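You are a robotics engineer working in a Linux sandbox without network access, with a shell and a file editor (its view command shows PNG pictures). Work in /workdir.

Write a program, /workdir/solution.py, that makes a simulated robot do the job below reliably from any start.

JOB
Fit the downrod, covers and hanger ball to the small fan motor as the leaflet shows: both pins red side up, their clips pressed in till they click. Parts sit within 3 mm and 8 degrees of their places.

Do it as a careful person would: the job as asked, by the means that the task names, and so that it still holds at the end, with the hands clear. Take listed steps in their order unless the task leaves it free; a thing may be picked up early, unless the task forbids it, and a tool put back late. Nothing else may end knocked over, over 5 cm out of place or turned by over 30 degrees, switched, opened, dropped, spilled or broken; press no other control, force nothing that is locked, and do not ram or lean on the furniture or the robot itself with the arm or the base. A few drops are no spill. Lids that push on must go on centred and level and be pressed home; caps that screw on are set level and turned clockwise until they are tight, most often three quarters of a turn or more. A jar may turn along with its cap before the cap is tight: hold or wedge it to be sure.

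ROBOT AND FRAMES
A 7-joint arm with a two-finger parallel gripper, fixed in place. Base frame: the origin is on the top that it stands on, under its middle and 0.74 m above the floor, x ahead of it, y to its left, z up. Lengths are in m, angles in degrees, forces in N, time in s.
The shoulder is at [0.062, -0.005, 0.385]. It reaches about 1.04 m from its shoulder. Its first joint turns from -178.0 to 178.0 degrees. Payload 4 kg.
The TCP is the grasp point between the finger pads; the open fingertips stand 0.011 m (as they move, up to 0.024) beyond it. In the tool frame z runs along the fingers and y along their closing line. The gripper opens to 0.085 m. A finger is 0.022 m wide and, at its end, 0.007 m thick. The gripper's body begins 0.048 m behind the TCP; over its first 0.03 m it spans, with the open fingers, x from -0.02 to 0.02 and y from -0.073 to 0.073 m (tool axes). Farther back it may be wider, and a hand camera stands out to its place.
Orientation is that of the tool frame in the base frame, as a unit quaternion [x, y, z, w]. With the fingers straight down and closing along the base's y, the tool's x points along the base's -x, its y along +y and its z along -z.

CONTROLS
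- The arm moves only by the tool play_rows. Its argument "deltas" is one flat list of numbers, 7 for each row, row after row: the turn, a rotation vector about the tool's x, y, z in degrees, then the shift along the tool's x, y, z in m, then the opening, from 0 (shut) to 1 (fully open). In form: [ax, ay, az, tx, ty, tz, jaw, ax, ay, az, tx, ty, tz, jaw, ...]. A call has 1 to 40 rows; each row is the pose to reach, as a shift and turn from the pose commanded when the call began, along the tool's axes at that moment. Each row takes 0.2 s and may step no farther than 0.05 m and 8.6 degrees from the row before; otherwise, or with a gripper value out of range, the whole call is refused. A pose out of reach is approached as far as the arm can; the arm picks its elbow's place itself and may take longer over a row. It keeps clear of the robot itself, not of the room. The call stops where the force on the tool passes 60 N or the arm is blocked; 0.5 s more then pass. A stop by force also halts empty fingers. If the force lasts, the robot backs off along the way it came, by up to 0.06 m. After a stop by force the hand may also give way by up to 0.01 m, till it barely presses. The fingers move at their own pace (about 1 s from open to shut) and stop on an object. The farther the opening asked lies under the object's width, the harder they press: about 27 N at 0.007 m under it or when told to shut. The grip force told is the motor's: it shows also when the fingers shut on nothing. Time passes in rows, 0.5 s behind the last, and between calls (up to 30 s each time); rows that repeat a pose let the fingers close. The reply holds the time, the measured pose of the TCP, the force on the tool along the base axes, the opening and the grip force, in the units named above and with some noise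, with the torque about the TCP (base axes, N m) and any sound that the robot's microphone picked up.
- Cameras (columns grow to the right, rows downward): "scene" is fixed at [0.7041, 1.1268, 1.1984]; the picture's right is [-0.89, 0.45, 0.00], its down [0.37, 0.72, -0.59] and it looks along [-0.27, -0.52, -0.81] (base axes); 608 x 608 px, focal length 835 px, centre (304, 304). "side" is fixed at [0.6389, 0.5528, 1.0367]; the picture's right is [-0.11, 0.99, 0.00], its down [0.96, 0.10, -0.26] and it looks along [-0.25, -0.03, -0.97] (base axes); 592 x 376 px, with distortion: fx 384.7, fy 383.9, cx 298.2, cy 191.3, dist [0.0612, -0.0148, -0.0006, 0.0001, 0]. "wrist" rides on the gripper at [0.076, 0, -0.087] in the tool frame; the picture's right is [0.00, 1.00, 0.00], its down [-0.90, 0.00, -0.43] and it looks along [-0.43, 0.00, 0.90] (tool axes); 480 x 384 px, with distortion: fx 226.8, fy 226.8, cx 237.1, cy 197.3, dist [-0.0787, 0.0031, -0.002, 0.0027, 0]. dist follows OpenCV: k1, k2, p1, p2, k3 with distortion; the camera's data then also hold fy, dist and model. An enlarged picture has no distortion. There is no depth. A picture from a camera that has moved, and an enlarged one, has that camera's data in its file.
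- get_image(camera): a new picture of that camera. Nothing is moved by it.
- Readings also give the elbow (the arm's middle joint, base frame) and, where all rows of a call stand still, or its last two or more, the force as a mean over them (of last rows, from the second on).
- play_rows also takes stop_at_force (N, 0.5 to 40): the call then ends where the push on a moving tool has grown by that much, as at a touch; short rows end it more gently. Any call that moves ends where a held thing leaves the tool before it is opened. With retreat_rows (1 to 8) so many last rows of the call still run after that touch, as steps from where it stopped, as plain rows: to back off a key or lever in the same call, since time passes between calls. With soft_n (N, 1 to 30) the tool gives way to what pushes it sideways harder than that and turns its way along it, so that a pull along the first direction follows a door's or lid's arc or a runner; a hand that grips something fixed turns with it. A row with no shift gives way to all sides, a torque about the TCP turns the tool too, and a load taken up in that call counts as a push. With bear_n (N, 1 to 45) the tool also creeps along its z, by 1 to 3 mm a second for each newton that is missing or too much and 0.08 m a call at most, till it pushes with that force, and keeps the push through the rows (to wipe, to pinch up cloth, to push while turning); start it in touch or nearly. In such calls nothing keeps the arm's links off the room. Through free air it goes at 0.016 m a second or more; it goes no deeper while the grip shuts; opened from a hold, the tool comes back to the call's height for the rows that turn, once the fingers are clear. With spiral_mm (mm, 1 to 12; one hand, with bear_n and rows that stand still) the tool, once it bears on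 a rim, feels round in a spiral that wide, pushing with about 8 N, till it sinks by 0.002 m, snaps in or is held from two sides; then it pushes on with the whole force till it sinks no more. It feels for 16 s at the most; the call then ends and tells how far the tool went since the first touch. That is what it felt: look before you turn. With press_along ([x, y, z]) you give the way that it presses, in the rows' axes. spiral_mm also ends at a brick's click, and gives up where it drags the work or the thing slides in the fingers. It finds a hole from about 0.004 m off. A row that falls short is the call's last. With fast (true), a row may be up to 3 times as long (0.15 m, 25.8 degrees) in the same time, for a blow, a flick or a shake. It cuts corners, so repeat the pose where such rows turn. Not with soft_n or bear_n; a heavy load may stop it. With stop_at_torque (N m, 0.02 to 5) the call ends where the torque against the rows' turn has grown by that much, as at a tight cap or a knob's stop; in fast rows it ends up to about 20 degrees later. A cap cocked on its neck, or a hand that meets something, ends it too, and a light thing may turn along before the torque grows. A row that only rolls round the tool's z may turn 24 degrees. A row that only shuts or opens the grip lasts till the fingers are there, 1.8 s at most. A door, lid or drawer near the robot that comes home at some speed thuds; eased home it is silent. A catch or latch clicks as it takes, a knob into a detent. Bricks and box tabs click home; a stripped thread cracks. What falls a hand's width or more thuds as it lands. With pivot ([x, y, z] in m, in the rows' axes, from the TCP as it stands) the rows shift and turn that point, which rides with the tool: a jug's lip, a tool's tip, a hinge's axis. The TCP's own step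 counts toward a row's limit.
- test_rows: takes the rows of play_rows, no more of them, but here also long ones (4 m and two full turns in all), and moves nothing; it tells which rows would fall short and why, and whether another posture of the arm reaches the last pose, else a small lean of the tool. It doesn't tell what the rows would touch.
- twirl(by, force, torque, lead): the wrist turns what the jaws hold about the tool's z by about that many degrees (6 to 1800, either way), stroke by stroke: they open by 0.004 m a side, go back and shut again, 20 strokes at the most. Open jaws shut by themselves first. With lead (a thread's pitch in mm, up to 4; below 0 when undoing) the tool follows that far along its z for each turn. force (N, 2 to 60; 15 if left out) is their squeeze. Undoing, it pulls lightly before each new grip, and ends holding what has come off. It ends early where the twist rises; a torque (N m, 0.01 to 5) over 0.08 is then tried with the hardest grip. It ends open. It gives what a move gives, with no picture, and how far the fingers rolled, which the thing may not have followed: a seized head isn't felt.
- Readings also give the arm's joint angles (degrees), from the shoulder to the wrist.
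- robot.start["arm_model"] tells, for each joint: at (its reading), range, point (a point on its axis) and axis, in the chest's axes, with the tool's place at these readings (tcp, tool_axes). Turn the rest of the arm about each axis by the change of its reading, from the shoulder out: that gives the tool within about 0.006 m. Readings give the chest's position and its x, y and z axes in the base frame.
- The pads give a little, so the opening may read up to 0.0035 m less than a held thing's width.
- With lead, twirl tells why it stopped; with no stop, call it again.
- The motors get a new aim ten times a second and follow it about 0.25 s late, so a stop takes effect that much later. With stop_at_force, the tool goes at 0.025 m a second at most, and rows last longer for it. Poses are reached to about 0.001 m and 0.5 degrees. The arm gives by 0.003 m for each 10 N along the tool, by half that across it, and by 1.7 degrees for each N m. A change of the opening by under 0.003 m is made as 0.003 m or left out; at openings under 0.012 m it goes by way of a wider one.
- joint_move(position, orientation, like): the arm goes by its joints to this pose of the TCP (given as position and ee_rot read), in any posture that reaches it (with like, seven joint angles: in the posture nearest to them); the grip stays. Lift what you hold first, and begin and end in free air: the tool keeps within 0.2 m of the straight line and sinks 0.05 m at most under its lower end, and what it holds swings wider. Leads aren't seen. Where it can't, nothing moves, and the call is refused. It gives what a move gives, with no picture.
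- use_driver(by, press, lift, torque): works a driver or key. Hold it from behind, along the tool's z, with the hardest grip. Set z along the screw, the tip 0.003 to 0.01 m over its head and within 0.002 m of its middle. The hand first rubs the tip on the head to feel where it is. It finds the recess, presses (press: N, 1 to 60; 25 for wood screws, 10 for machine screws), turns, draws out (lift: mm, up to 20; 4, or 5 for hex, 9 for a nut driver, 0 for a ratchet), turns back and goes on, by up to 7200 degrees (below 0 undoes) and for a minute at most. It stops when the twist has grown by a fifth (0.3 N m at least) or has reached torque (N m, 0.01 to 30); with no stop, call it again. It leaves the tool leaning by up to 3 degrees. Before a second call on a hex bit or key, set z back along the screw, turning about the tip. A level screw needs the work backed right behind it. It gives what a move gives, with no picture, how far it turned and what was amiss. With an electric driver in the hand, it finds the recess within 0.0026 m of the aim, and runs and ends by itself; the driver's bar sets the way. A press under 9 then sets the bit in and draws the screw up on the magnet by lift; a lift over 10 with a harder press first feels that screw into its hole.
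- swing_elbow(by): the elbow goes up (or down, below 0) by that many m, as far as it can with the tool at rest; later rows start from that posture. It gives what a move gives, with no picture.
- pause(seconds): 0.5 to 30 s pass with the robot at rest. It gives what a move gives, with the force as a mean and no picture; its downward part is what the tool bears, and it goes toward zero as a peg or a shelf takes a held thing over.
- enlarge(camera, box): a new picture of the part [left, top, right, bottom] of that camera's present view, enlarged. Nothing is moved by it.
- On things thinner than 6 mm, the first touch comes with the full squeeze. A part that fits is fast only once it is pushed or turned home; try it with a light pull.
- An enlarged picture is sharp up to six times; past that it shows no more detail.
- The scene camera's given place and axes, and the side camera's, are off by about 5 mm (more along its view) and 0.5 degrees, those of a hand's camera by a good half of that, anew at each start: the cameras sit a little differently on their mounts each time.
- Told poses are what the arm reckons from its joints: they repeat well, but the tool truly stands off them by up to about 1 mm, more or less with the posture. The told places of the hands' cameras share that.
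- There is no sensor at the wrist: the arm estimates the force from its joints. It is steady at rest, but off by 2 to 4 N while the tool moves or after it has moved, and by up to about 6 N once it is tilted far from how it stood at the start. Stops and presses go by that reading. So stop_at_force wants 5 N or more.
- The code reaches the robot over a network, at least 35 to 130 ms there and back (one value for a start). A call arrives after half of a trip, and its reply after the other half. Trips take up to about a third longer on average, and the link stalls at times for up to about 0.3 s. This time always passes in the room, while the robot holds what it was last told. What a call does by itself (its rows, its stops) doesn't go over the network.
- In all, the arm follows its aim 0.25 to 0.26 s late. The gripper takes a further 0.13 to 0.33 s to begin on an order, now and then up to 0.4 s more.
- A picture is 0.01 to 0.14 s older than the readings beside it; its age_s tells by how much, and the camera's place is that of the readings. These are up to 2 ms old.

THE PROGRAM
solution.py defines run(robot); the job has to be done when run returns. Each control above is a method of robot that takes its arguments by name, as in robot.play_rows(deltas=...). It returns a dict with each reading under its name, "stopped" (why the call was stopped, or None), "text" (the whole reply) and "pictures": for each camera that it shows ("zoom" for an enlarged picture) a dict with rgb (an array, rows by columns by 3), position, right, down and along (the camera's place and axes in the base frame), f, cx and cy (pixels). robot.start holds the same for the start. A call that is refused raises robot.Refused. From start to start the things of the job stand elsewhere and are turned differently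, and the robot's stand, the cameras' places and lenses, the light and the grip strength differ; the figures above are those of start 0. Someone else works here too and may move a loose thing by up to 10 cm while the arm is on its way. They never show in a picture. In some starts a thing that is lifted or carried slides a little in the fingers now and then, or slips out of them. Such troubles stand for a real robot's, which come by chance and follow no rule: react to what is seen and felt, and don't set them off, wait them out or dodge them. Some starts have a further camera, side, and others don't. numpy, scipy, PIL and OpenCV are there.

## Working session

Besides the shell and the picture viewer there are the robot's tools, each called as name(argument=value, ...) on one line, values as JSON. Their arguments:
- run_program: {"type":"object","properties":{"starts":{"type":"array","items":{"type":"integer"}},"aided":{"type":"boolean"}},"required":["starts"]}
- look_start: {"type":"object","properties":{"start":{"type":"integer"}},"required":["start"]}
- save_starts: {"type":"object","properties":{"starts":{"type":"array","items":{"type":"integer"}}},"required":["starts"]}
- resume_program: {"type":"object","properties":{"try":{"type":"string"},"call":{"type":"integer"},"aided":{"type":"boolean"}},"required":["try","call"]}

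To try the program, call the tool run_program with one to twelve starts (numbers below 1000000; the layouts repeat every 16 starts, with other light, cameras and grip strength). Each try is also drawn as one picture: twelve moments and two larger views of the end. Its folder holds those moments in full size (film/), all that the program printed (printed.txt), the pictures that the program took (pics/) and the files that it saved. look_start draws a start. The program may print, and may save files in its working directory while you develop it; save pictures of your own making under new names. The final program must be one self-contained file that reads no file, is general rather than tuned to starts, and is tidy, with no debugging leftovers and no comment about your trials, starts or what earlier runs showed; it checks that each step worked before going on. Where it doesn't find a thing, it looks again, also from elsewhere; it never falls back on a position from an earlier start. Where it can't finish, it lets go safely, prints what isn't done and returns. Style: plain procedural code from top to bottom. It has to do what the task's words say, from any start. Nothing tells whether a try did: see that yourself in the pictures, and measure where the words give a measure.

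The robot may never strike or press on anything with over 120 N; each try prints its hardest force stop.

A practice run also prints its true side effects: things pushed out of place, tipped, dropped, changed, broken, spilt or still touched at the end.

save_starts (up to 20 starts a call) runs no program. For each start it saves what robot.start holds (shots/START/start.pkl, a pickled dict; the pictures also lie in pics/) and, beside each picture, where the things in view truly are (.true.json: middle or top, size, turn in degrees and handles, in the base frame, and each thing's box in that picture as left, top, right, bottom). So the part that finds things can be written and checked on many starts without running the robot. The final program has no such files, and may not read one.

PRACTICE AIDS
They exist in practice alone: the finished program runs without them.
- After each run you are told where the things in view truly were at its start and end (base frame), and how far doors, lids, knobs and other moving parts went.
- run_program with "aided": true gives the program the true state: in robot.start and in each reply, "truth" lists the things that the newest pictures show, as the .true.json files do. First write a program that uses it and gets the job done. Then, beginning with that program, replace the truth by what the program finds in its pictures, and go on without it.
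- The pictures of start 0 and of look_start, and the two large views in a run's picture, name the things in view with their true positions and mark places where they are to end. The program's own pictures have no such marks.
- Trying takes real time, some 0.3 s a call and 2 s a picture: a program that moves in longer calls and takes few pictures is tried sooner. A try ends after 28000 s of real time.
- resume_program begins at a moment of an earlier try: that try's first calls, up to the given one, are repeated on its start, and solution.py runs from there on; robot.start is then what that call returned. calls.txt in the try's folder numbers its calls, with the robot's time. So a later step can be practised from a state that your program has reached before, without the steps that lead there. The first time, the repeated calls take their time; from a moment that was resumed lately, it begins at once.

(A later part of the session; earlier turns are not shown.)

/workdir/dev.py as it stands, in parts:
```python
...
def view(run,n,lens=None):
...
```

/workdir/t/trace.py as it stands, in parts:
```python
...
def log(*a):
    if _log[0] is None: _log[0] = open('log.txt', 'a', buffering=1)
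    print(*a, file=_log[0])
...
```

```bash
cd /workdir && sed -n '395,690p' runs/025_start183/log.txt | grep -v "enlarge\|pause\|get_image" | grep -v "view.*scene" | sed 's/  */ /g; s/\. / /g; s/\.\]/]/g' | cut -c1-170 | awk 'NR<=150'
```

```text
 motor change [-0.2 -0.1 0 ] [-0.2 0 0 ] now [-0.1 -0.2 0 ] [-0.3 0 0 ] 
 view 93 wrist
OBSERVE ok ['lower pin', 'rod'] ['motor'] 0.84 [[0.83, 0.66], [0.85, 0.1]] drift [0.1 0.2 0 ] [ 0 -0.1 0 ]
 lower pin change [0.4 0 0.2] [-0.6 -0.1 0.2] now [ 15.6 0 106.6] [ 0.3 -0.1 -0 ] misfit [-0.3 0.5 0.6]
 rod change [ 0 -0 0] [ 0 -0 -0] now [-0.6 -0.5 91.3] [ 0 -0.1 -0 ] misfit [0.3 0.5 0.3]
INJECT roll
 #193 play_ {'stop_at_force': 10} t 242.9 [ 40.5 0.5 126.5] [ 0.3 24.3 178.6] F [-1 0.8 -0.3] w 12.1 
 #194 play_ {'stop_at_force': 8} t 248.4 [ 40.3 15 120.3] [-17.5 16.9 131 ] F [-2.9 -1 0.2] w 12.1 
 #195 play_ {'stop_at_force': 6} t 249.6 [ 37.1 14.7 120.4] [-17.5 16.9 131 ] F [-2.2 -0 0.3] w 12.1 
>> let_go lower pin
 #196 play_ t 250.8 [ 36.9 14.7 119.3] [-17.9 16.8 130.9] F [-2.9 0.3 0.1] w 24.0 
 #197 play_ t 253.4 [ 57.9 48.1 151.2] [-17.9 16.9 131 ] F [-3.3 -0.1 -0.6] w 24.0 
TRUE cross pin [ 0.2 -0 106.9] yaw 1.1 tilt 47
 view 95 wrist
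OBSERVE BAD ['lower pin', 'rod'] ['motor'] 0.45 [[0.19, 0.65], [0.44, 0.71]] drift [0.1 0.2 0 ] [ 0 -0.1 0 ]
 lower pin change [-0 -0 -0] [ 0 0 -0] now [ 15.9 -0.3 107 ] [-0.3 0 0 ] misfit [-0 0 0]
 rod change [0 0 0] [ 0 0 -0] now [-0.6 -0.5 91.3] [ 0 -0.1 -0 ] misfit [0.3 0.5 0.3]
 #203 play_ t 259.0 [ 57.3 47.4 340.5] [-17.9 16.8 131.2] F [-2.5 0.5 -0.5] w 24.0 
 #204 joint t 261.5 [ 28.7 -14.3 339.5] [-26.8 -4.7 179.9] F [ 0.6 0.4 -1.2] w 24.0 [62 29 -2 80 1 66 -1]
 #205 play_ t 262.7 [ 29.3 -14.3 285.9] [-26.8 -5 179.8] F [1.2 1 0.4] w 24.0 
 view 97 wrist
OBSERVE ok ['lower pin', 'rod'] ['motor'] 0.61 [[0.66, 0.73], [0.58, 0.72]] drift [-0.3 0.5 0.3] [-0 -0.1 -0.1]
 lower pin change [ 1.7 -2.1 -0 ] [-1.4 0.7 7.7] now [ 17.6 -2.4 107 ] [-1.8 0.7 7.7] misfit [1.7 2.1 7.9]
 rod change [ 0 0.2 -0 ] [ 0.1 -0.1 -0.1] now [-0.5 -0.3 91.2] [ 0.1 -0.1 -0.1] misfit [0.2 0.4 0.5]
PLAN lower pin cpu 5 ('[20.9 0 16.8] [ 0 25 180]', 'w 12 cost -6', 'direct short 0 roll 0')
>> pick lower pin
 #209 joint t 273.0 [ 38.6 -11.3 168.1] [ 1.5 25.5 -171.5] F [-0.2 1.1 2.4] w 24.0 [66 65 0 48 3 94 23]
 view 99 wrist
OBSERVE BAD ['lower pin', 'rod'] ['motor'] 0.54 [[0.42, 0.66], [0.74, 0.1]] drift [0 0 0] [0 0 0]
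 lower pin change [0 0 0] [-0 0 0] now [ 17.6 -2.4 107 ] [-1.8 0.7 7.7] misfit [1.7 2.1 7.9]
 rod change [0 0 0] [-0 0 -0] now [-0.5 -0.3 91.2] [ 0.1 -0.1 -0.1] misfit [0.2 0.4 0.5]
TROUBLE the lower pin is not seen where it was
>> recover lower pin
 #213 play_ t 278.3 [ 38.8 -11.6 218.2] [ 1.5 25.3 -171.5] F [-1 0.4 -0.2] w 24.0 
 view 101 wrist
OBSERVE BAD ['lower pin', 'rod'] ['motor'] 0.55 [[0.29, 0.65], [0.36, 0.65]] drift [0 0 0] [0 0 0]
 lower pin change [0 0 0] [-0 0 0] now [ 17.6 -2.4 107 ] [-1.8 0.7 7.7] misfit [1.7 2.1 7.9]
 rod change [0 0 0] [-0 0 -0] now [-0.5 -0.3 91.2] [ 0.1 -0.1 -0.1] misfit [0.2 0.4 0.5]
 #217 joint t 284.4 [ 30.6 -16 286.2] [-26.7 -4.8 179.9] F [-0.1 -0.5 -0.2] w 24.0 [63 32 -1 86 0 57 0]
 view 103 wrist
OBSERVE ok ['lower pin', 'rod'] ['motor'] 0.61 [[0.63, 0.71], [0.59, 0.72]] drift [-0.6 0.6 0.2] [ 0 -0.1 -0.1]
 lower pin change [ 0.1 0.1 -0 ] [0 0.1 2.4] now [ 17.7 -2.3 107 ] [-1.7 0.7 10.1] misfit [ 1.8 2 10.2]
 rod change [-0 0.1 -0 ] [0 0 0] now [-0.5 -0.3 91.2] [ 0.1 -0.1 -0.1] misfit [0.2 0.5 0.5]
PLAN lower pin cpu 5 ('[20.9 0 16.8] [ 0 25 180]', 'w 12 cost -6', 'direct short 0 roll 0')
>> pick lower pin
 #221 joint t 295.0 [ 38.6 -13.6 167.3] [ 2.8 25.4 -168.7] F [-0 1.2 0.6] w 24.0 [64 66 -1 45 2 96 25]
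 view 105 wrist
OBSERVE BAD ['lower pin', 'rod'] ['motor'] 0.41 [[0.41, 0.66], [0.0, 0.0]] drift [0 0 0] [0 0 0]
 lower pin change [0 0 0] [0 0 0] now [ 17.7 -2.3 107 ] [-1.7 0.7 10.1] misfit [ 1.8 2 10.2]
 rod change [ 0 0 -0] [-0 0 -0] now [-0.5 -0.3 91.2] [ 0.1 -0.1 -0.1] misfit [0.2 0.5 0.5]
TROUBLE the lower pin is not seen where it was
>> recover lower pin
 #225 play_ t 300.6 [ 38.2 -13.4 217.6] [ 2.8 25.3 -168.8] F [-0 0.7 0.6] w 24.0 
 view 107 wrist
OBSERVE ok ['lower pin', 'rod'] ['motor'] 0.60 [[0.34, 0.66], [0.31, 0.65]] drift [-0.5 0.4 0.1] [ 0.1 -0 -0.1]
 lower pin change [0.7 0 0.5] [3.7 0.2 4.5] now [ 18.4 -2.4 107.4] [ 2 0.2 14.7] misfit [ 2.5 2.1 14.8]
 rod change [0 0 0] [-0.1 0.3 0.1] now [-0.5 -0.3 91.2] [ 0.1 0.2 -0 ] misfit [0.2 0.4 0.4]
PLAN lower pin cpu 7 ('[20.9 0 16.8] [ 0 25 180]', 'w 12 cost -6', 'direct short 0 roll 0')
>> pick lower pin
 #229 play_ t 312.3 [ 38.5 -13.9 279.9] [ 2.9 25.3 -168.8] F [-0.5 -0.4 0.2] w 24.0 
 #230 joint t 313.3 [ 39.9 -17.3 279.4] [ 8.5 24.6 -163.9] F [0.7 0.5 1.1] w 24.0 [ 63 63 -3 32 2 114 31]
 #231 play_ t 314.9 [ 39.4 -17 166.6] [ 8.5 24.7 -163.9] F [ 0.2 -0.2 0.8] w 24.0 
 view 109 wrist
OBSERVE BAD ['lower pin', 'rod'] ['motor'] 0.48 [[0.48, 0.65], [0.0, 0.0]] drift [0 0 0] [0 0 0]
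 lower pin change [0 0 0] [-0 0 -0] now [ 18.4 -2.4 107.4] [ 2 0.2 14.7] misfit [ 2.5 2.1 14.8]
 rod change [-0 0 0] [-0 0 -0] now [-0.5 -0.3 91.2] [ 0.1 0.2 -0 ] misfit [0.2 0.4 0.4]
TROUBLE the lower pin is not seen where it was
>> recover lower pin
 #235 play_ t 319.7 [ 40 -17.1 217.3] [ 8.4 24.5 -164 ] F [0.1 1.2 0.7] w 24.0 
 view 111 wrist
OBSERVE ok ['lower pin', 'rod'] ['motor'] 0.68 [[0.5, 0.65], [0.8, 0.58]] drift [-0.2 0.4 0.1] [ 0.1 -0 -0 ]
 lower pin change [-1.1 -0 -2.2] [1.1 1.9 7.5] now [ 17.3 -1.9 105.3] [ 3.6 1.8 22.2] misfit [ 1.4 2.3 22.5]
 rod change [ 0 -0 0] [-0 0.3 0.1] now [-0.5 -0.3 91.2] [0 0.5 0.1] misfit [0.2 0.4 0.6]
PLAN lower pin cpu 4 ('[20.9 0 21.8] [ 0 25 180]', 'w 12 cost 12', 'direct short 0 roll 0')
>> pick lower pin
 #239 play_ t 328.2 [ 40.2 -16.9 280.5] [ 8.4 24.6 -164.1] F [-0.3 0.7 1.3] w 24.0 
 #240 joint t 329.7 [ 39.9 -26.1 279.9] [ 10 15.2 -165.8] F [0.8 0.9 0.4] w 24.0 [60 54 -3 47 0 99 35]
 #241 play_ t 331.4 [ 40.3 -25.7 166.7] [ 13.7 24.7 -155.3] F [0.5 0.2 1.5] w 24.0 
 view 113 wrist
OBSERVE ok ['lower pin', 'rod'] ['motor'] 0.59 [[0.49, 0.65], [0.0, 0.0]] drift [-0 0.4 0.2] [ 0.1 -0 -0.1]
 lower pin change [ 0.6 1.4 -0.1] [-0 -0.9 15.7] now [ 17.8 -0.5 105.7] [ 3.2 1 37.9] misfit [ 1.9 1.4 38 ]
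 rod change [-0 -0.1 -0 ] [-0.2 0 -0.1] now [-0.5 -0.3 91.2] [-0.2 0.5 -0 ] misfit [0.2 0.4 0.5]
PLAN lower pin cpu 10 ('[22.1 5 18.5] [ -4.8 17.4 164.3]', 'w 13 cost 74', 'direct short 0 roll 0')
>> pick lower pin
 #245 play_ t 344.3 [ 40.3 -25.6 166.7] [ 13.5 24.7 -155.4] F [0.6 0.2 1.2] w 24.0 
 #246 play_ t 345.8 [ 40 -25.4 219.9] [ 9.9 15.3 -165.8] F [ 0.1 0.7 -0 ] w 24.0 
 #247 joint t 347.3 [ 41.8 -24.3 219.9] [ 10.3 17.5 -155.9] F [1.7 0 0.9] w 24.0 [ 58 65 -4 38 -4 105 36]
 #248 play_ t 348.5 [ 41.7 -24.3 164.6] [ 10.2 17.6 -156 ] F [0.9 0.8 2.4] w 24.0 
 view 115 wrist
OBSERVE ok ['lower pin', 'rod'] ['motor'] 0.71 [[0.71, 0.65], [0.0, 0.0]] drift [-0.2 0.6 -0.1] [ 0.1 0 -0.1]
 lower pin change [-1.5 1.8 -0.5] [0.6 1.7 2.6] now [ 16.2 1.1 106.3] [ 4.8 2 40.5] misfit [ 0.3 1.6 40.8]
 rod change [-0 -0 0] [ 0.3 -0 0.1] now [-0.5 -0.4 91.2] [0 0.4 0 ] misfit [0.2 0.4 0.6]
 #252 play_ {'stop_at_force': 8} t 353.6 [ 39.8 -11.9 135.9] [ 13 18.2 -153.2] F [-0.2 1.1 1.8] w 24.0 
 view 117 wrist
OBSERVE ok ['lower pin', 'rod'] ['motor'] 0.68 [[0.68, 0.65], [0.0, 0.0]] drift [-0.1 0.6 0.1] [ 0.2 0 -0.1]
 lower pin change [-0.2 0.1 -0.3] [-0.5 -0.7 1.2] now [ 16.1 1.4 106.2] [ 3.9 1.8 41.7] misfit [ 0.1 1.9 41.9]
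 rod change [-0 0 -0] [ 0.1 0 -0 ] now [-0.5 -0.4 91.2] [0.2 0.4 0 ] misfit [0.2 0.4 0.7]
 #256 play_ {'stop_at_force': 8} t 358.1 [ 39.8 -5.4 123.1] [ 12.5 17.5 -151.7] F [0 0.1 0.9] w 24.0 
 #257 play_ t 359.5 [ 39.7 -6.6 122.3] [ 12.1 17.5 -152 ] F [ 1.3 -2 0.6] w 13.9 
>> roll_upright lower pin
 view 119 wrist
OBSERVE BAD ['lower pin', 'rod'] ['motor'] 0.39 [[0.37, 0.65], [0.0, 0.0]] drift [-0.1 0.6 0.1] [ 0.2 0 -0.1]
 lower pin change [ 0 -0 0] [0 0 0] now [ 16.1 0.5 105.5] [ 3.6 1.7 41.6] misfit [ 0.1 1.7 41.8]
 rod change [-0 0 0] [0 0 0] now [-0.5 -0.4 91.2] [0.2 0.4 0 ] misfit [0.2 0.4 0.7]
 view 121 wrist
LIKELIEST lower pin of 72 q 0.83 colour 1.00 [ 9.1 -2.1 -13.7] [ 7.2 -36.2 -17.4] cpu 2
SLID? lower pin True
 view 123 wrist
OBSERVE ok ['lower pin', 'rod'] ['motor'] 0.73 [[0.72, 0.65], [0.0, 0.0]] drift [-0.3 0.3 -0.1] [ 0.2 0 -0.1]
 lower pin change [ 0 -0 -0.1] [ 0.5 -0.1 1.2] now [24.3 8.8 93.8] [-17.2 -29.3 32.9] misfit [ 8.3 16.1 43.7]
 rod change [0 0 0] [0 0 0] now [-0.5 -0.4 91.2] [0.2 0.4 0 ] misfit [0.2 0.4 0.7]
 #265 play_ {'stop_at_force': 8} t 368.9 [ 40.2 -2.5 123.1] [ -8.2 24.6 -174.6] F [ 1 -7.5 -3.2] w 14.8 
 view 125 wrist
OBSERVE ok ['lower pin', 'rod'] ['motor'] 0.79 [[0.57, 0.59], [0.0, 0.0]] drift [ 0.2 2.6 -0.2] [ 0.2 0 -0.2]
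 lower pin change [-0 0.2 0.6] [0.5 0.1 3.1] now [23.5 3 92.6] [-16.5 -29.4 9.2] misfit [ 7.6 14.8 33.6]
 rod change [0 0 0] [ 0.2 -0.4 -0.1] now [-0.5 -0.3 91.2] [ 0.4 0 -0.1] misfit [0.2 0.4 0.7]
 #269 play_ {'stop_at_force': 8} t 373.0 [ 41.2 -0.2 122.8] [-14.7 25 178.5] F [-0.1 -7.8 -0.6] w 14.8 
 view 127 wrist
OBSERVE ok ['lower pin', 'rod'] ['motor'] 0.60 [[0.6, 0.6], [0.0, 0.0]] drift [0.6 4.8 0.2] [ 0.2 0 -0.2]
 lower pin change [-0.3 -0.1 10.5] [0.2 2.4 1.4] now [ 18.7 2.7 100.5] [-16.8 -27.2 0.3] misfit [ 2.7 7.2 31.7]
 rod change [0.1 0.2 0 ] [ 0.2 -0.1 0 ] now [-0.4 -0.2 91.2] [ 0.5 -0 -0 ] misfit [0.2 0.3 0.8]
 view 129 wrist
LIKELIEST lower pin of 36 q 0.86 colour 0.70 [ 5.5 -0.4 0.3] [0.6 1.4 4.1] cpu 2
SLID? lower pin True
 view 131 wrist
OBSERVE ok ['lower pin', 'rod'] ['motor'] 0.86 [[0.86, 0.65], [0.0, 0.0]] drift [ 1.6 5 -0.9] [ 0.3 0 -0.3]
 lower pin change [0.2 0 0.3] [-0.3 0.2 0.1] now [ 24.5 1 104.1] [-16.4 -25.6 4.2] misfit [ 8.6 3.2 29.9]
 rod change [ 0 -0 -0] [-0.2 -0 -0 ] now [-0.4 -0.2 91.2] [ 0.3 -0 -0.1] misfit [0.2 0.3 0.6]
 #277 play_ {'stop_at_force': 8} t 380.6 [ 41.6 1 122.8] [-17.8 25.1 175.2] F [ 0.6 -6.5 0.5] w 15.1 
 view 133 wrist
OBSERVE ok ['lower pin', 'rod'] ['motor'] 0.72 [[0.72, 0.65], [0.0, 0.0]] drift [1.3 3.5 0.7] [ 0.3 0.1 -0.3]
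 lower pin change [0.1 0.1 0.4] [-0.2 0.1 -0.2] now [ 23.9 2.4 103.2] [-16.3 -25.6 0.5] misfit [ 7.9 4.7 30.1]
 rod change [ 0 -0 0] [0.1 0 0 ] now [-0.3 -0.2 91.2] [ 0.4 -0 -0.1] misfit [0.2 0.2 0.7]
 view 135 wrist
LIKELIEST lower pin of 72 q 0.92 colour 0.71 [ 2.1 0.1 -0.2] [-0.1 0.3 -0.7] cpu 3
SLID? lower pin False
>> slide_home lower pin
 #283 play_ {'stop_at_force': 7.0} t 388.6 [ 39.2 3.9 123 ] [-17.6 25 175.4] F [ 1.2 -2.5 1.2] w 14.8 STOP row 6: the force on the tool changed by 
 view 137 wrist
OBSERVE ok ['motor'] [] 0.80 [[0.69, 0.46], [0.93, 0.2]] drift [ 0.5 1.3 -0.3] [ 0.3 0 -0.3]
 motor change [-2.6 6.8 -0 ] [1.2 0 0 ] now [-2.7 6.5 0 ] [0.9 0 0 ] 
 view 139 wrist
OBSERVE ok ['lower pin', 'rod'] ['motor'] 0.83 [[0.83, 0.65], [0.0, 0.0]] drift [ 0.5 1.3 -0.3] [ 0.4 0 -0.3]
 lower pin change [0 0 0.5] [-0.1 0.2 -0.9] now [ 21.5 7.2 104.3] [-16.4 -25.3 -0.2] misfit [ 8.2 2.7 30.6]
 rod change [ 0 0 -0] [-0.7 -0.1 -0 ] now [-2.9 6.6 91.2] [ 0.8 -0.1 -0.1] misfit [0.2 0.2 0.2]
 #289 play_ {'stop_at_force': 15} t 391.9 [ 41 3.9 123.1] [-18 25.4 175.2] F [-1.2 -2.7 0.4] w 14.8 
 #290 play_ t 392.7 [ 41 4 123.1] [-18 25.4 175.2] F [-0.7 -3.1 -1 ] w 14.8 
 #291 play_ {'stop_at_force': 7.5} t 394.5 [ 39.9 4.3 123.5] [-17.7 24.8 175.2] F [-0.4 -2.1 0.6] w 14.8 STOP row 4: the force on the tool changed by 
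 view 141 wrist
OBSERVE ok ['motor'] [] 0.82 [[0.77, 0.42], [0.87, 0.29]] drift [ 0.5 0.9 -0.1] [ 0.4 -0 -0.3]
```

```bash
cd /workdir && grep -n "TROUBLE\|>> \|DONE\|INJECT\|TRUE\|PLAN" runs/025_start183/log.txt | cut -c1-150 | tail -n +61; sed -n '911,1170p' runs/025_start183/log.txt | grep -v "enlarge\|pause\|get_image\|view\|rod change" | sed 's/  */ /g; s/\. / /g; s/\.\]/]/g; s/OBSERVE//; s/drift.*//; s/.stop_at_force.: //; s/change.*now//; s/row.*//' | cut -c1-150 | awk 'NR<=100'
```

```text
1173:>> lay_down lower pin
1186:>> let_go lower pin
1197:PLAN lower pin cpu 2 ('[20.9  0.  20.1] [  0.  25. 180.]', 'w 12 cost 6', 'direct short 0 roll 0')
1198:>> pick lower pin
1217:>> lift lower pin
1227:>> bring_in lower pin
1263:PLAN lower pin cpu 0 None
1264:PLAN lower pin cpu 2 ('[18.3  0.3 18.8] [ -0.1  25.6 179.5]', 'w 12 cost 6', 'place [  93.8 -132.    16.5] [30.1 -6.6 -0. ]')
1265:>> lay_down lower pin
1289:TROUBLE the lower pin slipped out of the fingers
1290:>> recover lower pin
1292:>> search
1306:PLAN lower pin cpu 1 ('[20.9  0.  20.1] [  0.  25. 180.]', 'w 12 cost 6', 'direct short 0 roll 0')
1307:>> pick lower pin
1327:>> lift lower pin
1337:>> bring_in lower pin
1373:PLAN lower pin cpu 0 None
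1374:PLAN lower pin cpu 4 ('[18.2 -0.2 18.1] [   0.2   26.2 -179.4]', 'w 12 cost 6', 'place [  60.  -155.9   16.5] [-89.9  -6.6  -0. ]')
1375:>> lay_down lower pin
1400:>> let_go lower pin
1411:PLAN lower pin cpu 2 ('[20.9  0.  18.5] [  0.  25. 180.]', 'w 12 cost 0', 'direct short 0 roll 0')
1412:>> pick lower pin
1431:>> lift lower pin
1447:>> bring_in lower pin
1484:>> slide_home lower pin
1705:TROUBLE the lower pin does not slide home
1706:>> recover lower pin
1708:>> put_aside lower pin
1709:>> lay_down lower pin
1722:>> let_go lower pin
1733:PLAN lower pin cpu 2 ('[20.9  0.  20.1] [  0.  25. 180.]', 'w 12 cost 6', 'direct short 0 roll 0')
1734:>> pick lower pin
1753:>> lift lower pin
1763:>> bring_in lower pin
1799:PLAN lower pin cpu 0 None
1800:PLAN lower pin cpu 3 ('[18.9 -0.1 17.9] [   0.4   28.7 -179.6]', 'w 12 cost 6', 'place [  60.  -155.9   16.5] [-89.9  -6.6  -0. ]')
1801:>> lay_down lower pin
1826:>> let_go lower pin
1837:PLAN lower pin cpu 1 ('[20.9  0.  18.5] [  0.  25. 180.]', 'w 12 cost 0', 'direct short 0 roll 0')
1838:>> pick lower pin
1857:>> lift lower pin
1873:>> bring_in lower pin
1910:>> slide_home lower pin
2229:TROUBLE the lower pin does not slide home
2230:TROUBLE the lower pin could not be fitted
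2232:>> put_aside lower pin
2233:>> lay_down lower pin
2246:>> let_go lower pin
>> bring_in lower pin
 #433 play_ t 689.3 [ 66.6 -170.9 159.6] [-108.7 18.9 -177.7] F [1.2 1.1 0.2] w 12.1 
 #434 joint t 693.8 [ 92.1 8.9 159.8] [ 0.5 24.2 179.3] F [-1 -0.1 0.2] w 12.1 [72 69 0 39 8 95 18]
 #435 play_ t 694.8 [ 92.2 8.7 125.2] [ 0.5 24.2 179.3] F [0.1 1.4 0.7] w 12.1 
 ok ['motor'] [] 0.73 [[0.58, 0.28], [0.84, 0.82]] 
 motor  [-3 9.4 0 ] [1.9 0 0 ] 
 ok ['lower pin', 'rod'] ['motor'] 0.84 [[0.86, 0.91], [0.81, 0.42]] 
 lower pin  [ 70.1 8.3 106.3] [ 0.9 -3.9 0.5] misfit [57 3.5 4 ]
 #441 play_ {8} t 698.7 [ 88.8 13.4 125 ] [ 1.7 27.7 178.9] F [ 1.3 1.1 -1 ] w 12.1 
 ok ['lower pin', 'rod'] ['motor'] 0.90 [[0.84, 0.9], [0.96, 0.47]] 
 lower pin  [ 67.3 12.1 107.7] [ 2.1 -0.5 -0.2] misfit [54.4 0.9 0.6]
 #445 play_ {8} t 702.7 [ 85 13.2 124.9] [ 1.2 28.1 179 ] F [7.2 0.4 1.4] w 12.1 
 ok ['lower pin', 'rod'] ['motor'] 0.90 [[0.81, 0.9], [0.97, 0.45]] 
 lower pin  [ 67.3 11.7 107.9] [ 1.7 -0.4 -0.2] misfit [54.4 0.9 0.5]
 #449 play_ {8} t 706.3 [ 78.8 13.3 124.6] [ 1.7 28.2 179.4] F [8.8 2.2 0.9] w 12.1 
>> slide_home lower pin
 #450 play_ {7.0} t 708.1 [ 68.9 12.6 124.1] [ 1.7 28.4 179.3] F [ 6 1.4 -0.5] w 12.1 
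 ok ['motor'] [] 0.71 [[0.36, 0.14], [0.81, 0.53]] 
 motor  [-19.3 9 0 ] [2.9 0 0 ] 
 ok ['lower pin', 'rod'] ['motor'] 0.89 [[0.8, 0.9], [0.97, 0.44]] 
 lower pin  [ 51.1 11.5 107.4] [ 1.9 -0.1 0.4] misfit [54.5 1.2 1.1]
 #456 play_ {15} t 713.5 [ 69.8 11.7 122.4] [ 1.5 29 179.4] F [-1.1 1.4 0.3] w 12.1 
 #457 play_ t 714.2 [ 70 11.8 122.7] [ 1.5 29 179.4] F [-1.3 1.5 0.2] w 12.1 
 #458 play_ {7.5} t 715.6 [ 68.5 11.8 124.2] [ 1.7 28.3 179.4] F [ 5.6 0.9 -0.3] w 12.1 
 ok ['motor'] [] 0.69 [[0.5, 0.27], [0.82, 0.81]] 
 motor  [-22.3 8.4 0 ] [3.3 0 0 ] 
 ok ['lower pin', 'rod'] ['motor'] 0.87 [[0.8, 0.9], [0.97, 0.46]] 
 lower pin  [ 48.2 10.3 107.4] [ 2 -0 0.5] misfit [54.5 2.3 1.5]
 #464 play_ {15} t 720.5 [ 70.2 11.8 122.9] [ 1.5 29 179.4] F [-0.5 1.9 0.2] w 12.1 
 #465 play_ t 721.4 [ 70.2 12.1 121.8] [ 1.5 29 179.4] F [-0.6 1.1 0.3] w 12.1 
 #466 play_ {8.0} t 722.8 [ 68.4 12.1 122.8] [ 1.7 28.2 179.4] F [ 5.8 1.2 -0.6] w 12.1 
 ok ['motor'] [] 0.69 [[0.48, 0.29], [0.82, 0.85]] 
 motor  [-23 8.5 0 ] [3.6 0 0 ] 
 ok ['lower pin', 'rod'] ['motor'] 0.91 [[0.85, 0.9], [0.96, 0.46]] 
 lower pin  [ 47.5 10.7 105.8] [ 2 -0.2 0.4] misfit [54.4 2.5 1.7]
 #472 play_ {15} t 728.3 [ 69.8 11.8 121.7] [ 1.5 29 179.4] F [-0.6 1.8 -0.3] w 12.1 
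 #473 play_ t 729.0 [ 69.8 11.9 122.7] [ 1.5 29 179.4] F [-0.3 1.9 -0.2] w 12.1 
 #474 play_ {8.5} t 730.5 [ 68.3 12.6 123.5] [ 1.7 28.2 179.4] F [ 5.8 1.8 -1.6] w 12.1 
 ok ['motor'] [] 0.71 [[0.51, 0.29], [0.84, 0.85]] 
 motor  [-23.4 8.7 0 ] [3.6 0 0 ] 
 ok ['lower pin', 'rod'] ['motor'] 0.89 [[0.81, 0.9], [0.96, 0.46]] 
 lower pin  [ 47 11.5 106.6] [ 2.1 -0.2 -0 ] misfit [54.5 1.7 1.5]
 #480 play_ {15} t 736.1 [ 69.8 12.6 122.3] [ 1.5 29 179.4] F [-1.3 1.3 0.5] w 12.1 
 #481 play_ t 737.0 [ 70.1 11.3 122.2] [ 1.5 29 179.4] F [-1.9 0.9 1.1] w 12.1 
 #482 play_ {9.0} t 738.4 [ 68.2 11.4 123.7] [ 1.7 28.3 179.4] F [5.1 0.2 0.3] w 12.1 
 ok ['motor'] [] 0.70 [[0.47, 0.28], [0.84, 0.85]] 
 motor  [-23.5 8.4 0 ] [3.6 0 0 ] 
 ok ['lower pin', 'rod'] ['motor'] 0.89 [[0.81, 0.9], [0.96, 0.46]] 
 lower pin  [ 47 10 106.6] [ 2.2 -0.2 -0.4] misfit [54.4 2.9 1.5]
 #488 play_ {15} t 744.0 [ 69.6 11.5 122.4] [ 1.5 29 179.4] F [0.7 0.7 0.4] w 12.1 
 #489 play_ t 745.0 [ 69.7 11.5 123.5] [ 1.6 28.8 179.4] F [0.8 0.7 0.3] w 12.1 
 #490 play_ {9.5} t 746.4 [ 68 12 124.2] [ 1.7 28.3 179.4] F [5.3 1.6 0.1] w 12.1 
 ok ['motor'] [] 0.71 [[0.51, 0.27], [0.84, 0.85]] 
 motor  [-23.8 8.6 0 ] [3.7 0 0 ] 
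 ok ['lower pin', 'rod'] ['motor'] 0.88 [[0.77, 0.9], [0.97, 0.45]] 
 lower pin  [ 46.7 10.7 107.5] [ 2.4 -0.2 -1 ] misfit [54.5 2.4 1.6]
 #496 play_ {15} t 751.8 [ 69.3 11.9 123 ] [ 1.5 29 179.4] F [-0.6 1.5 -0.6] w 12.1 
 #497 play_ t 752.8 [ 69.3 12 121.6] [ 1.5 29 179.4] F [ 0.3 0.9 -0.7] w 12.1 
 #498 play_ {10.0} t 754.1 [ 67.7 12 122.4] [ 1.7 28.2 179.4] F [ 6 0.4 -2 ] w 12.1 
 ok ['motor'] [] 0.70 [[0.51, 0.29], [0.84, 0.85]] 
 motor  [-23.6 8.6 0 ] [3.7 0 0 ] 
 ok ['lower pin', 'rod'] ['motor'] 0.87 [[0.76, 0.9], [0.96, 0.45]] 
 lower pin  [ 46.8 10.9 105.3] [ 2.4 -0.2 -1.2] misfit [54.4 2.8 1.8]
 #504 play_ {15} t 758.7 [ 69 12.2 120.7] [ 1.5 29 179.4] F [0.6 0.5 0.7] w 12.1 
 #505 play_ t 759.7 [ 69 12.2 122 ] [ 1.5 29 179.4] F [0.6 1 0.8] w 12.1 
 #506 play_ {10} t 761.1 [ 67.4 13 123.3] [ 1.7 28.2 179.4] F [ 5.4 0.4 -0.9] w 12.1 
 ok ['motor'] [] 0.70 [[0.51, 0.27], [0.84, 0.85]] 
 motor  [-24.1 8.6 0 ] [3.7 0 0 ] 
 ok ['lower pin', 'rod'] ['motor'] 0.87 [[0.75, 0.89], [0.96, 0.45]] 
 lower pin  [ 46.4 12 106.5] [ 2.4 -0.3 -1.2] misfit [54.5 1.3 1.8]
 #512 play_ {15} t 766.0 [ 69.5 12.9 122.3] [ 1.5 29 179.4] F [-0.8 1.4 -0.1] w 12.1 
 #513 play_ t 767.1 [ 68.9 10.8 122.5] [ 1.6 28.8 179.4] F [-1.6 1.1 0.3] w 12.1 
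 #514 play_ {10} t 768.5 [ 67.5 10.7 123 ] [ 1.7 28.3 179.4] F [ 3.7 1.3 -0.7] w 12.1 
 ok ['motor'] [] 0.69 [[0.47, 0.29], [0.82, 0.86]] 
 motor  [-24.2 8.7 0 ] [3.8 0 0 ] 
 ok ['lower pin', 'rod'] ['motor'] 0.91 [[0.83, 0.9], [0.97, 0.45]] 
 lower pin  [ 46.5 9.8 106.1] [ 2.4 -0.2 -0.9] misfit [54.6 3.7 1.6]
 #520 play_ {15} t 773.3 [ 69.3 10.6 121.9] [ 1.5 29 179.4] F [-0.5 1 0.7] w 12.1 
 #521 play_ t 774.3 [ 69.8 11.7 123.6] [ 1.6 28.8 179.4] F [-1.2 1.4 0.5] w 12.1 
 #522 play_ {10} t 775.9 [ 67 11.9 125 ] [ 1.7 28.2 179.2] F [7.4 0.7 0.1] w 12.1 
 ok ['motor'] [] 0.72 [[0.54, 0.27], [0.83, 0.85]] 
 motor  [-24.7 8.5 0 ] [3.7 0 0 ] 
 ok ['lower pin', 'rod'] ['motor'] 0.89 [[0.84, 0.9], [0.95, 0.45]] 
 lower pin  [ 45.9 10.7 107.9] [ 2.5 -0.3 -0.6] misfit [54.5 2.5 1.3]
 #528 play_ {15} t 780.4 [ 67.2 11.8 123.7] [ 1.5 29 179.4] F [1.5 1.3 1.5] w 12.1 
 #529 play_ t 781.6 [ 67.7 11.5 121.3] [ 1.5 29 179.4] F [-0.2 1.3 1 ] w 12.1 
 #530 play_ {10} t 782.8 [ 67.2 11.9 121.8] [ 1.7 28.3 179.4] F [ 6 0.7 -0 ] w 12.1 
 ok ['motor'] [] 0.71 [[0.47, 0.27], [0.84, 0.85]] 
 motor  [-24.7 8.5 0 ] [3.6 0 0 ] 
 ok ['lower pin', 'rod'] ['motor'] 0.87 [[0.78, 0.9], [0.95, 0.45]] 
 lower pin  [ 45.8 10.7 104.6] [ 2.4 -0.3 -0.8] misfit [54.5 3.3 1.5]
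 #536 play_ {15} t 788.0 [ 68.2 12.3 120.3] [ 1.5 29 179.5] F [-0.1 1.4 0.6] w 12.1 
 #537 play_ t 789.3 [ 68.6 13.1 122.2] [ 1.5 29 179.5] F [-0.9 0.6 0.1] w 12.1 
 #538 play_ {10} t 790.7 [ 67 13.7 123.3] [ 1.8 28.3 179.4] F [ 5.5 1.4 -0.6] w 12.1 
 ok ['motor'] [] 0.71 [[0.54, 0.27], [0.83, 0.85]] 
 motor  [-24.7 8.7 0 ] [3.7 0 0 ] 
 ok ['lower pin', 'rod'] ['motor'] 0.87 [[0.8, 0.9], [0.95, 0.45]] 
 lower pin  [ 45.7 12.7 106.4] [ 2.4 -0.5 -0.8] misfit [54.6 0.8 1.5]
 #544 play_ {15} t 796.1 [ 68 13.6 121.9] [ 1.5 29 179.5] F [-0.6 0.4 0.8] w 12.1 
 #545 play_ t 797.5 [ 68.7 10.6 121.9] [ 1.5 29 179.4] F [-0.6 1.4 0.6] w 12.1 
```

```bash
cd /workdir && cat > sl.sh <<'EOF'
#!/bin/bash
# sl.sh RUN FROMPATTERN NLINES [nth]: compact log excerpt
n=$(grep -n -- "$2" runs/$1/log.txt | sed -n "${4:-1}p" | cut -d: -f1)
tail -n +$n runs/$1/log.txt | grep -v "enlarge\|pause\|get_image\|view.*scene\|rod change" | sed 's/  */ /g; s/\. / /g; s/\.\]/]/g; s/OBSERVE//; s/drift.*//; s/.stop_at_force.: //; s/change.*now//; s/row.*//; s/play_//; s/view \([0-9]*\) wrist/v\1/; s/\[ /[/g; s/ \]/]/g' | cut -c1-150 | head -$3 | awk '{ if ($1 ~ /^v[0-9]/ || $1=="ok" || $1=="BAD") printf "%s", $0; else print }'
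EOF
chmod +x sl.sh; ./sl.sh 025_start180 "INJECT" 75
```

```text
INJECT yaw
 #238  {6} t 323.7 [-29.7 19.4 146.1] [121.1 28.5 179.2] F [4.9 -0.7 0.3] w 1.7 
>> let_go lower clip
 #239  t 325.8 [-29.4 19.5 146] [121.1 28.5 179.1] F [-0.8 -0.4 0.4] w 5.7 
 #240  t 328.3 [-45.5 38.4 189] [121.3 28.7 179.5] F [-0.8 0 0.7] w 5.7 
TRUE cross pin [-0.5 0.7 106.9] yaw 0.9 tilt 10
TRUE spring clip [-20.3 2.1 117.9] yaw -0.1 tilt 10
 v110LIKELIEST lower clip of 7 q 0.86 colour 1.00 [-21.9 2.5 95.7] [3.2 1.2 10.2] cpu 2
 ok ['lower clip', 'lower pin', 'rod'] ['motor'] 0.88 [[0.76, 0.95], [0.99, 0.28]]  lower clip  [-21.1 3.3 97] [6.8 -0 11.9] misfit [0.3 2.8 13]
 lower pin  [16 0.9 106.6] [0.6 -0.2 8.6] misfit [-0 0.5 8.6]
PLAN lower pin cpu 5 ('[20.9 0 20.1] [0 25 180]', 'w 12 cost 6', 'direct short 0 roll 0')
>> pick lower pin
 #246  t 338.8 [-45.8 38.8 188.8] [121.3 28.6 179.6] F [-0.7 0.3 1.1] w 23.5 
 #247  t 341.5 [-45 39.5 310.2] [121.3 28.6 179.5] F [-1.7 -0.4 -1.3] w 23.5 
 #248 joint t 346.0 [36.7 -8.9 309.7] [4.4 24.5 -170.6] F [-1.6 -0.4 1] w 23.5 [24 56 2 41 1 110 25]
 #249  t 347.8 [36.8 -9.1 170.9] [4.6 24.5 -170.6] F [-0.6 -1.3 0.7] w 23.5 
 v112 ok ['lower pin', 'rod'] ['motor'] 0.73 [[0.68, 0.66], [0.8, 0.65]]  lower pin  [15.5 1.3 106.1] [-0.3 -0.7 10] misfit [-0.6 1 10.2]
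 #253  {8} t 353.6 [36.4 -5.3 140.3] [4.2 23.9 -169.1] F [-0.7 -0.7 -0.7] w 23.5 
 v114 ok ['lower pin', 'rod'] ['motor'] 0.74 [[0.65, 0.6], [0.81, 0.41]]  lower pin  [15.7 1 106.3] [0.4 -0.5 11] misfit [-0.4 0.7 11]
 #257  {8} t 358.8 [36.9 -3.1 125.6] [5.5 23.8 -168.1] F [-0.9 -1.8 0.8] w 23.5 
 #258  t 360.2 [37.6 -3.2 126] [5.5 23.8 -168.1] F [0.4 -1.1 0.3] w 12.0 
>> roll_upright lower pin
 v116 ok ['lower pin', 'rod'] ['motor'] 0.69 [[0.69, 0.6], [0.0, 0.0]]  lower pin  [15.8 1.1 106.8] [0.4 -0.3 11.7] misfit [-0.3 0.2 11.8]
 v118LIKELIEST lower pin of 36 q 0.84 colour 1.00 [-0.9 -0.4 -5.7] [2.2 -17.5 -2] cpu 3
SLID? lower pin True
 v120 ok ['lower pin', 'rod'] ['motor'] 0.65 [[0.65, 0.49], [0.0, 0.0]]  lower pin  [14.2 1.7 102.1] [-0.8 -18.1 10.1] misfit [-1.8 4.9 20.6]
 #266  {8} t 370.0 [37.4 -1.8 126.5] [-0.7 24.4 -177.1] F [1.2 -3.7 0.5] w 12.0 
 v122 ok ['lower pin', 'rod'] ['motor'] 0.63 [[0.57, 0.53], [0.44, 0.05]]  lower pin  [14.2 0.7 101.2] [-0.7 -17.5 1.4] misfit [-1.9 5.8 17.7]
 v124LIKELIEST lower pin of 36 q 0.75 colour 0.97 [1.5 0.5 -4.1] [-3.8 -35.9 2.3] cpu 2
SLID? lower pin True
 v126 ok ['lower pin', 'rod'] ['motor'] 0.71 [[0.74, 0.49], [0.38, 0.1]]  lower pin  [18.8 1.3 98.5] [-9.8 -53.6 9] misfit [2.7 8.5 54.5]
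 #274  {8} t 378.1 [37 -1.8 126.5] [-5.6 24.5 179.4] F [0.9 -4 0.8] w 12.4 
 v128 ok ['lower pin', 'rod'] ['motor'] 0.71 [[0.49, 0.49], [0.4, 0.14]]  lower pin  [17.6 1.2 98] [-9.8 -53.7 4] misfit [1.6 9 54.5]
>> slide_home lower pin
 #278  {7.0} t 382.1 [36.9 -1.7 126.6] [-5.7 24.2 179.5] F [5.7 -4.7 0.8] w 12.4 
 v130 ok ['motor'] [] 0.78 [[0.71, 0.33], [0.85, 0.27]]  motor  [-0 0.3 -0] [1.3 -0 0] 
 v132 ok ['lower pin', 'rod'] ['motor'] 0.69 [[0.53, 0.52], [0.41, 0.13]]  lower pin  [17 0.7 97.7] [-9.9 -53.6 4.2] misfit [1 9.3 54.4]
 v134LIKELIEST lower pin of 36 q 0.77 colour 1.00 [-1.8 -1 2.6] [6.4 11 0] cpu 2
SLID? lower pin False
>> let_go lower pin
 #286  t 389.2 [36.4 -1.5 126.5] [-5.6 24.3 179.5] F [-1 -1.7 0.7] w 24.4 
 #287  t 391.6 [55.6 -2.9 172] [-6.3 24.8 179.7] F [-1.3 -0.5 1.7] w 24.4 
TRUE cross pin [-0.5 0.7 106.9] yaw -0.1 tilt 0
 v136 BAD ['lower pin', 'rod'] ['motor'] 0.50 [[0.63, 0.46], [0.34, 0.54]]  lower pin  [16.8 0.8 97.7] [-9.9 -53.6 4.2] misfit [0.9 9.3 54.4]
 #293 joint t 396.6 [51.9 -17 229.5] [-22.6 5.1 -179.8] F [-0.7 -0.7 -1.1] w 24.4 [22 44 -1 75 0 66 0]
 v138 BAD ['lower pin', 'rod'] ['motor'] 0.45 [[0.51, 0.65], [0.43, 0.55]]  lower pin  [16.8 0.8 97.7] [-9.9 -53.6 4.2] misfit [0.9 9.3 54.4]
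 #297 joint t 404.1 [26.5 46.8 229.5] [67.5 4.9 -179.8] F [-1.1 1.5 -0.6] w 24.4 [30 36 -1 91 7 54 77]
 v140
```

```bash
cd /workdir && for s in 176 177 178 184 179 181 182; do echo "== $s"; grep "INJECT\|TRUE\|TROUBLE\|>> press_from\|>> square\|DONE.*\(clip\|pin\)\|snap" runs/025_start$s/log.txt | sed 's/  */ /g; s/play_.*F \[/F [/; s/\. / /g' | cut -c1-110; done
```

```text
== 176
TRUE cross pin [ 13.9 0.7 106.8] yaw -0.8 tilt 2
TRUE cross pin [ -0.1 0.6 106.8] yaw 0.2 tilt 0
DONE lower pin [0.6 0.4 0.4] [ 16.4 -0.4 106.9] [ 0.1 0.3 -0.1]
INJECT weak
TRUE cross pin [ 0.9 0.6 106.8] yaw 0.2 tilt 1
TRUE spring clip [-20.1 3.6 118.8] yaw 3.2 tilt 4
>> press_from_above lower clip
 #295 F [-0.8 4.9 11 ] w 9.9 {'heard': 'snap'} 
TRUE cross pin [ -0.1 0.6 106.8] yaw 0.2 tilt 0
TRUE spring clip [-20.1 3.6 116.8] yaw 2.2 tilt 0
DONE lower clip [1 0.2 3.9] [-20.4 0.4 98.1] [4.5 2 1.5]
TRUE cross pin [ -0.1 0.6 106.8] yaw 0.2 tilt 1
TRUE cross pin [ -0.1 0.7 226.8] yaw -0.8 tilt 0
DONE upper pin [0.5 0.3 1.5] [ 15.7 -0.4 226.6] [-1.2 -0.1 -1.4]
INJECT weak
TRUE cross pin [ -0.1 0.6 106.8] yaw 0.2 tilt 1
TRUE cross pin [ 0.9 0.7 226.8] yaw -0.8 tilt 0
TRUE spring clip [-20.1 4.6 237.8] yaw 3.2 tilt 4
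>> press_from_above upper clip
TROUBLE the upper clip did not click
>> press_from_above upper clip
 #675 F [-0.8 4.6 9.2] w 9.9 {'heard': 'snap'} 
TRUE cross pin [ -0.1 0.6 106.8] yaw 1.2 tilt 3
TRUE cross pin [ -0.1 -4.3 226.8] yaw 6.2 tilt 12
TRUE spring clip [-21.1 -1.4 236.8] yaw 18.2 tilt 12
TRUE cross pin [ -0.1 0.6 106.8] yaw 1.2 tilt 1
TRUE cross pin [ -0.1 -3.3 226.8] yaw 5.2 tilt 1
TRUE spring clip [-21.1 -2.4 237.8] yaw 18.2 tilt 1
DONE upper pin [0.4 0.5 2.1] [ 15 -2.5 226.6] [ 5.6 0.2 -0.1]
>> square_up upper clip
TRUE cross pin [ -0.1 0.6 106.8] yaw -0.8 tilt 1
TRUE cross pin [ -0.1 -3.3 226.8] yaw -2.8 tilt 2
TRUE spring clip [-21.1 1.6 237.8] yaw 10.2 tilt 2
TRUE cross pin [ -0.1 0.6 106.8] yaw -0.8 tilt 1
TRUE cross pin [ -0.1 -3.3 226.8] yaw -1.8 tilt 2
TRUE spring clip [-21.1 0.6 237.8] yaw 10.2 tilt 2
DONE upper pin [0.9 0.6 1 ] [ 14.7 -4.1 226.3] [-1.3 -0.3 1.2]
>> square_up upper clip
TROUBLE there is no way to reach the upper clip
== 177
TRUE cross pin [ 0.7 0.3 106.8] yaw 0.2 tilt 0
DONE lower pin [-0.5 1 1.6] [ 15.6 -0.2 106 ] [ 1.1 -0.6 -1.4]
INJECT weak
TRUE cross pin [ 0.7 0.3 106.8] yaw 0.2 tilt 1
TRUE spring clip [-20.3 3.2 117.8] yaw 7.2 tilt 4
>> press_from_above lower clip
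TROUBLE the lower clip did not click
TROUBLE the lower clip is not seen where it was
TROUBLE the lower clip is not seen where it was
TROUBLE there is no way to take the lower clip
== 178
TRUE cross pin [ 0.2 -0.5 107.1] yaw -0.0 tilt 0
DONE lower pin [-0.2 0.7 0.2] [ 15.7 0.4 106.3] [ 0 -0.1 -0.2]
INJECT weak
TRUE cross pin [ 0.2 -0.5 107.1] yaw -0.0 tilt 19
TRUE spring clip [-19.8 6.6 117.1] yaw 1.0 tilt 23
TRUE cross pin [ 0.2 -0.5 107.1] yaw -0.0 tilt 3
TRUE spring clip [-20.8 4.6 118.1] yaw 10.0 tilt 8
DONE lower pin [0.1 0.5 3.1] [ 16.1 0.3 106.7] [-0.5 -0.1 -3 ]
>> press_from_above lower clip
 #287 F [-0.6 1.4 12.2] w 8.4 {'heard': 'snap'} 
TRUE cross pin [ 1.2 -0.5 107.1] yaw -0.0 tilt 1
TRUE spring clip [-19.8 2.6 117.1] yaw 11.0 tilt 1
>> square_up lower clip
TROUBLE there is no way to reach the lower clip
== 184
TRUE cross pin [ -2.4 0 106.9] yaw -0.0 tilt 0
DONE lower pin [0 0.4 1.1] [ 16 -0.5 106.6] [-0.9 0.1 1.1]
INJECT weak
TRUE cross pin [ -1 0 106.9] yaw -0.0 tilt 4
TRUE spring clip [-22.2 4.3 117.9] yaw 2.0 tilt 9
>> press_from_above lower clip
 #334 F [-1.3 1.9 9.4] w 10.0 {'heard': 'snap'} 
TRUE cross pin [ -1 0 106.9] yaw -0.0 tilt 0
TRUE spring clip [-22.2 2.8 116.9] yaw 1.0 tilt 0
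DONE lower clip [-0.2 0.8 1.2] [-19.5 0.4 96.5] [ 0.1 -1.1 -0.3]
TRUE cross pin [ -2.4 0 226.9] yaw 1.0 tilt 0
TRUE cross pin [ -1.7 0.7 106.9] yaw 1.0 tilt 63
TRUE spring clip [-22.2 11.3 108.9] yaw 1.0 tilt 63
DONE upper pin [0.5 0.1 3.6] [ 15.8 0.4 226.4] [ 0.5 -1 3.5]
INJECT weak
TRUE cross pin [ -1 0 226.9] yaw 1.0 tilt 0
TRUE cross pin [ -1.7 0.7 106.9] yaw 1.0 tilt 76
TRUE spring clip [-20.1 3.5 237.9] yaw -20.0 tilt 6
>> press_from_above upper clip
TROUBLE the upper clip did not click
TRUE cross pin [ -1.7 0.7 226.9] yaw -5.0 tilt 3
TRUE cross pin [ -1.7 0.7 106.9] yaw -1.0 tilt 76
TRUE spring clip [-20.1 5 238.9] yaw -31.0 tilt 5
DONE upper pin [0.2 0.4 1.8] [ 15.7 -0.9 225.5] [-5.2 0.5 1.9]
 #799 F [-0.5 0.4 7 ] w 1.1 {'heard': 'snap'} 
TRUE cross pin [ -1.7 0.7 226.9] yaw -3.0 tilt 0
TRUE cross pin [ -1.7 0.7 106.9] yaw -1.0 tilt 76
TRUE spring clip [-21.5 5 236.9] yaw -6.0 tilt 0
DONE upper clip [0.2 0.3 2.6] [-21.7 1.4 216.7] [-5.6 0.8 -0.3]
== 179
TRUE cross pin [ -0.4 0.6 107 ] yaw 0.1 tilt 0
DONE lower pin [0.4 0.5 0.7] [ 16.4 0.3 106.7] [ 0.5 -0.6 0.2]
 #269 F [-2.9 2.2 10.7] w 1.1 {'heard': 'snap'} 
INJECT yaw
TRUE cross pin [ 1 0.6 107 ] yaw -0.9 tilt 1
TRUE spring clip [-19.5 4.1 118 ] yaw 0.1 tilt 1
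DONE lower clip [0.3 1.6 5.5] [-19.8 -0.6 97.1] [-2.7 0.2 -3.9]
TROUBLE the arm was stopped on its way
TROUBLE the canopy is not seen where it was
TROUBLE not found: canopy
== 181
TRUE cross pin [ -1.3 1.1 106.9] yaw 0.1 tilt 0
DONE lower pin [-0 0.4 1.6] [ 16.2 -0.1 106.7] [-0.8 0 -1.1]
 #262 F [ 1 5.9 10.5] w 1.1 {'heard': 'snap'} 
INJECT yaw
TRUE cross pin [ -1.3 1.1 106.9] yaw 0.1 tilt 7
TRUE spring clip [-21.1 2.4 117.9] yaw -1.9 tilt 7
TRUE cross pin [ -0.6 0.3 106.9] yaw 0.1 tilt 0
TRUE spring clip [-21.1 3.9 116.9] yaw -0.9 tilt 0
DONE lower pin [-1.1 1.2 2.4] [ 14.4 0.6 105.8] [-0.2 -0.4 2.2]
DONE lower clip [3.4 1.6 1.6] [-21.4 2.1 99.2] [-0.5 -0.4 1.1]
INJECT drop
TROUBLE the canopy slipped out of the fingers
TROUBLE the canopy slipped out of the fingers
TROUBLE the upper pin slipped out of the fingers
TROUBLE the fingers did not close on the upper pin
TRUE cross pin [ -0.6 0.3 106.9] yaw 0.1 tilt 34
TRUE cross pin [ -0.6 0.3 226.9] yaw 1.1 tilt 0
DONE upper pin [0.5 0.8 1.7] [ 15.1 0.1 226.3] [ 1.1 -0.8 -1.2]
 #801 F [-0.8 3 6.3] w 1.1 {'heard': 'snap'} 
INJECT yaw
TRUE cross pin [ -0.6 0.3 106.9] yaw -0.9 tilt 50
TRUE cross pin [ 0.8 0.4 226.9] yaw -3.9 tilt 1
TRUE spring clip [-19.7 5.3 237.9] yaw -4.9 tilt 1
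DONE upper clip [0.5 3.8 3.4] [-19.7 2.6 217 ] [-7.3 -0.7 0.8]
== 182
INJECT roll
TRUE cross pin [ -1 0.4 106.9] yaw 0.1 tilt 30
TRUE cross pin [ -1.7 1.1 106.9] yaw 0.1 tilt 0
DONE lower pin [0.5 0.8 0.7] [ 13.3 0.9 106.2] [ 0.2 -0.1 0.5]
 #290 F [ 0.6 4.7 17.5] w 1.3 {'heard': 'snap'} 
TRUE cross pin [ -1 0.4 106.9] yaw 0.1 tilt 1
TRUE spring clip [-21.5 3.9 116.9] yaw 0.1 tilt 1
DONE lower clip [0.4 0.3 1.8] [-21.6 0.8 96.9] [ 1.5 0.8 -1.1]
TROUBLE the ball slipped out of the fingers
INJECT roll
TRUE cross pin [ -1 0.4 106.9] yaw 0.1 tilt 0
TRUE cross pin [ -1 0.4 226.9] yaw 0.1 tilt 30
TRUE cross pin [ -1 0.4 106.9] yaw 0.1 tilt 0
TRUE cross pin [ -1.7 1.1 226.9] yaw -0.9 tilt 0
DONE upper pin [1 0.5 1.3] [ 14.4 0.1 226.4] [-0.7 -0.7 -1 ]
 #724 F [-0.9 1.1 14.6] w 1.3 {'heard': 'snap'} 
TRUE cross pin [ -1 0.4 106.9] yaw 0.1 tilt 0
TRUE cross pin [ -1 0.4 226.9] yaw 0.1 tilt 0
TRUE spring clip [-21.5 3.9 236.9] yaw 1.1 tilt 0
DONE upper clip [1 0.6 1.3] [-21.1 -0.3 217 ] [ 1.1 -0.6 -0.5]
```

```bash
cd /workdir; ls runs/025_start184 | grep -v "^view\|^state"; ls runs/025_start184/film | head -30; ls runs/025_start184/pics | tail -5; ls runs/019_start154 | grep -v "^view\|^state"
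```

```text
calls.txt
film
film.png
log.txt
pics
printed.txt
solution.py
00_0s.png
01_37s.png
02_86s.png
03_130s.png
04_233s.png
05_325s.png
06_478s.png
07_664s.png
08_819s.png
09_923s.png
10_1092s.png
11_1164s.png
861_scene.png
863_zoom.json
863_zoom.png
864_zoom.json
864_zoom.png
calls.txt
film
film.png
log.txt
pics
printed.txt
solution.py
```

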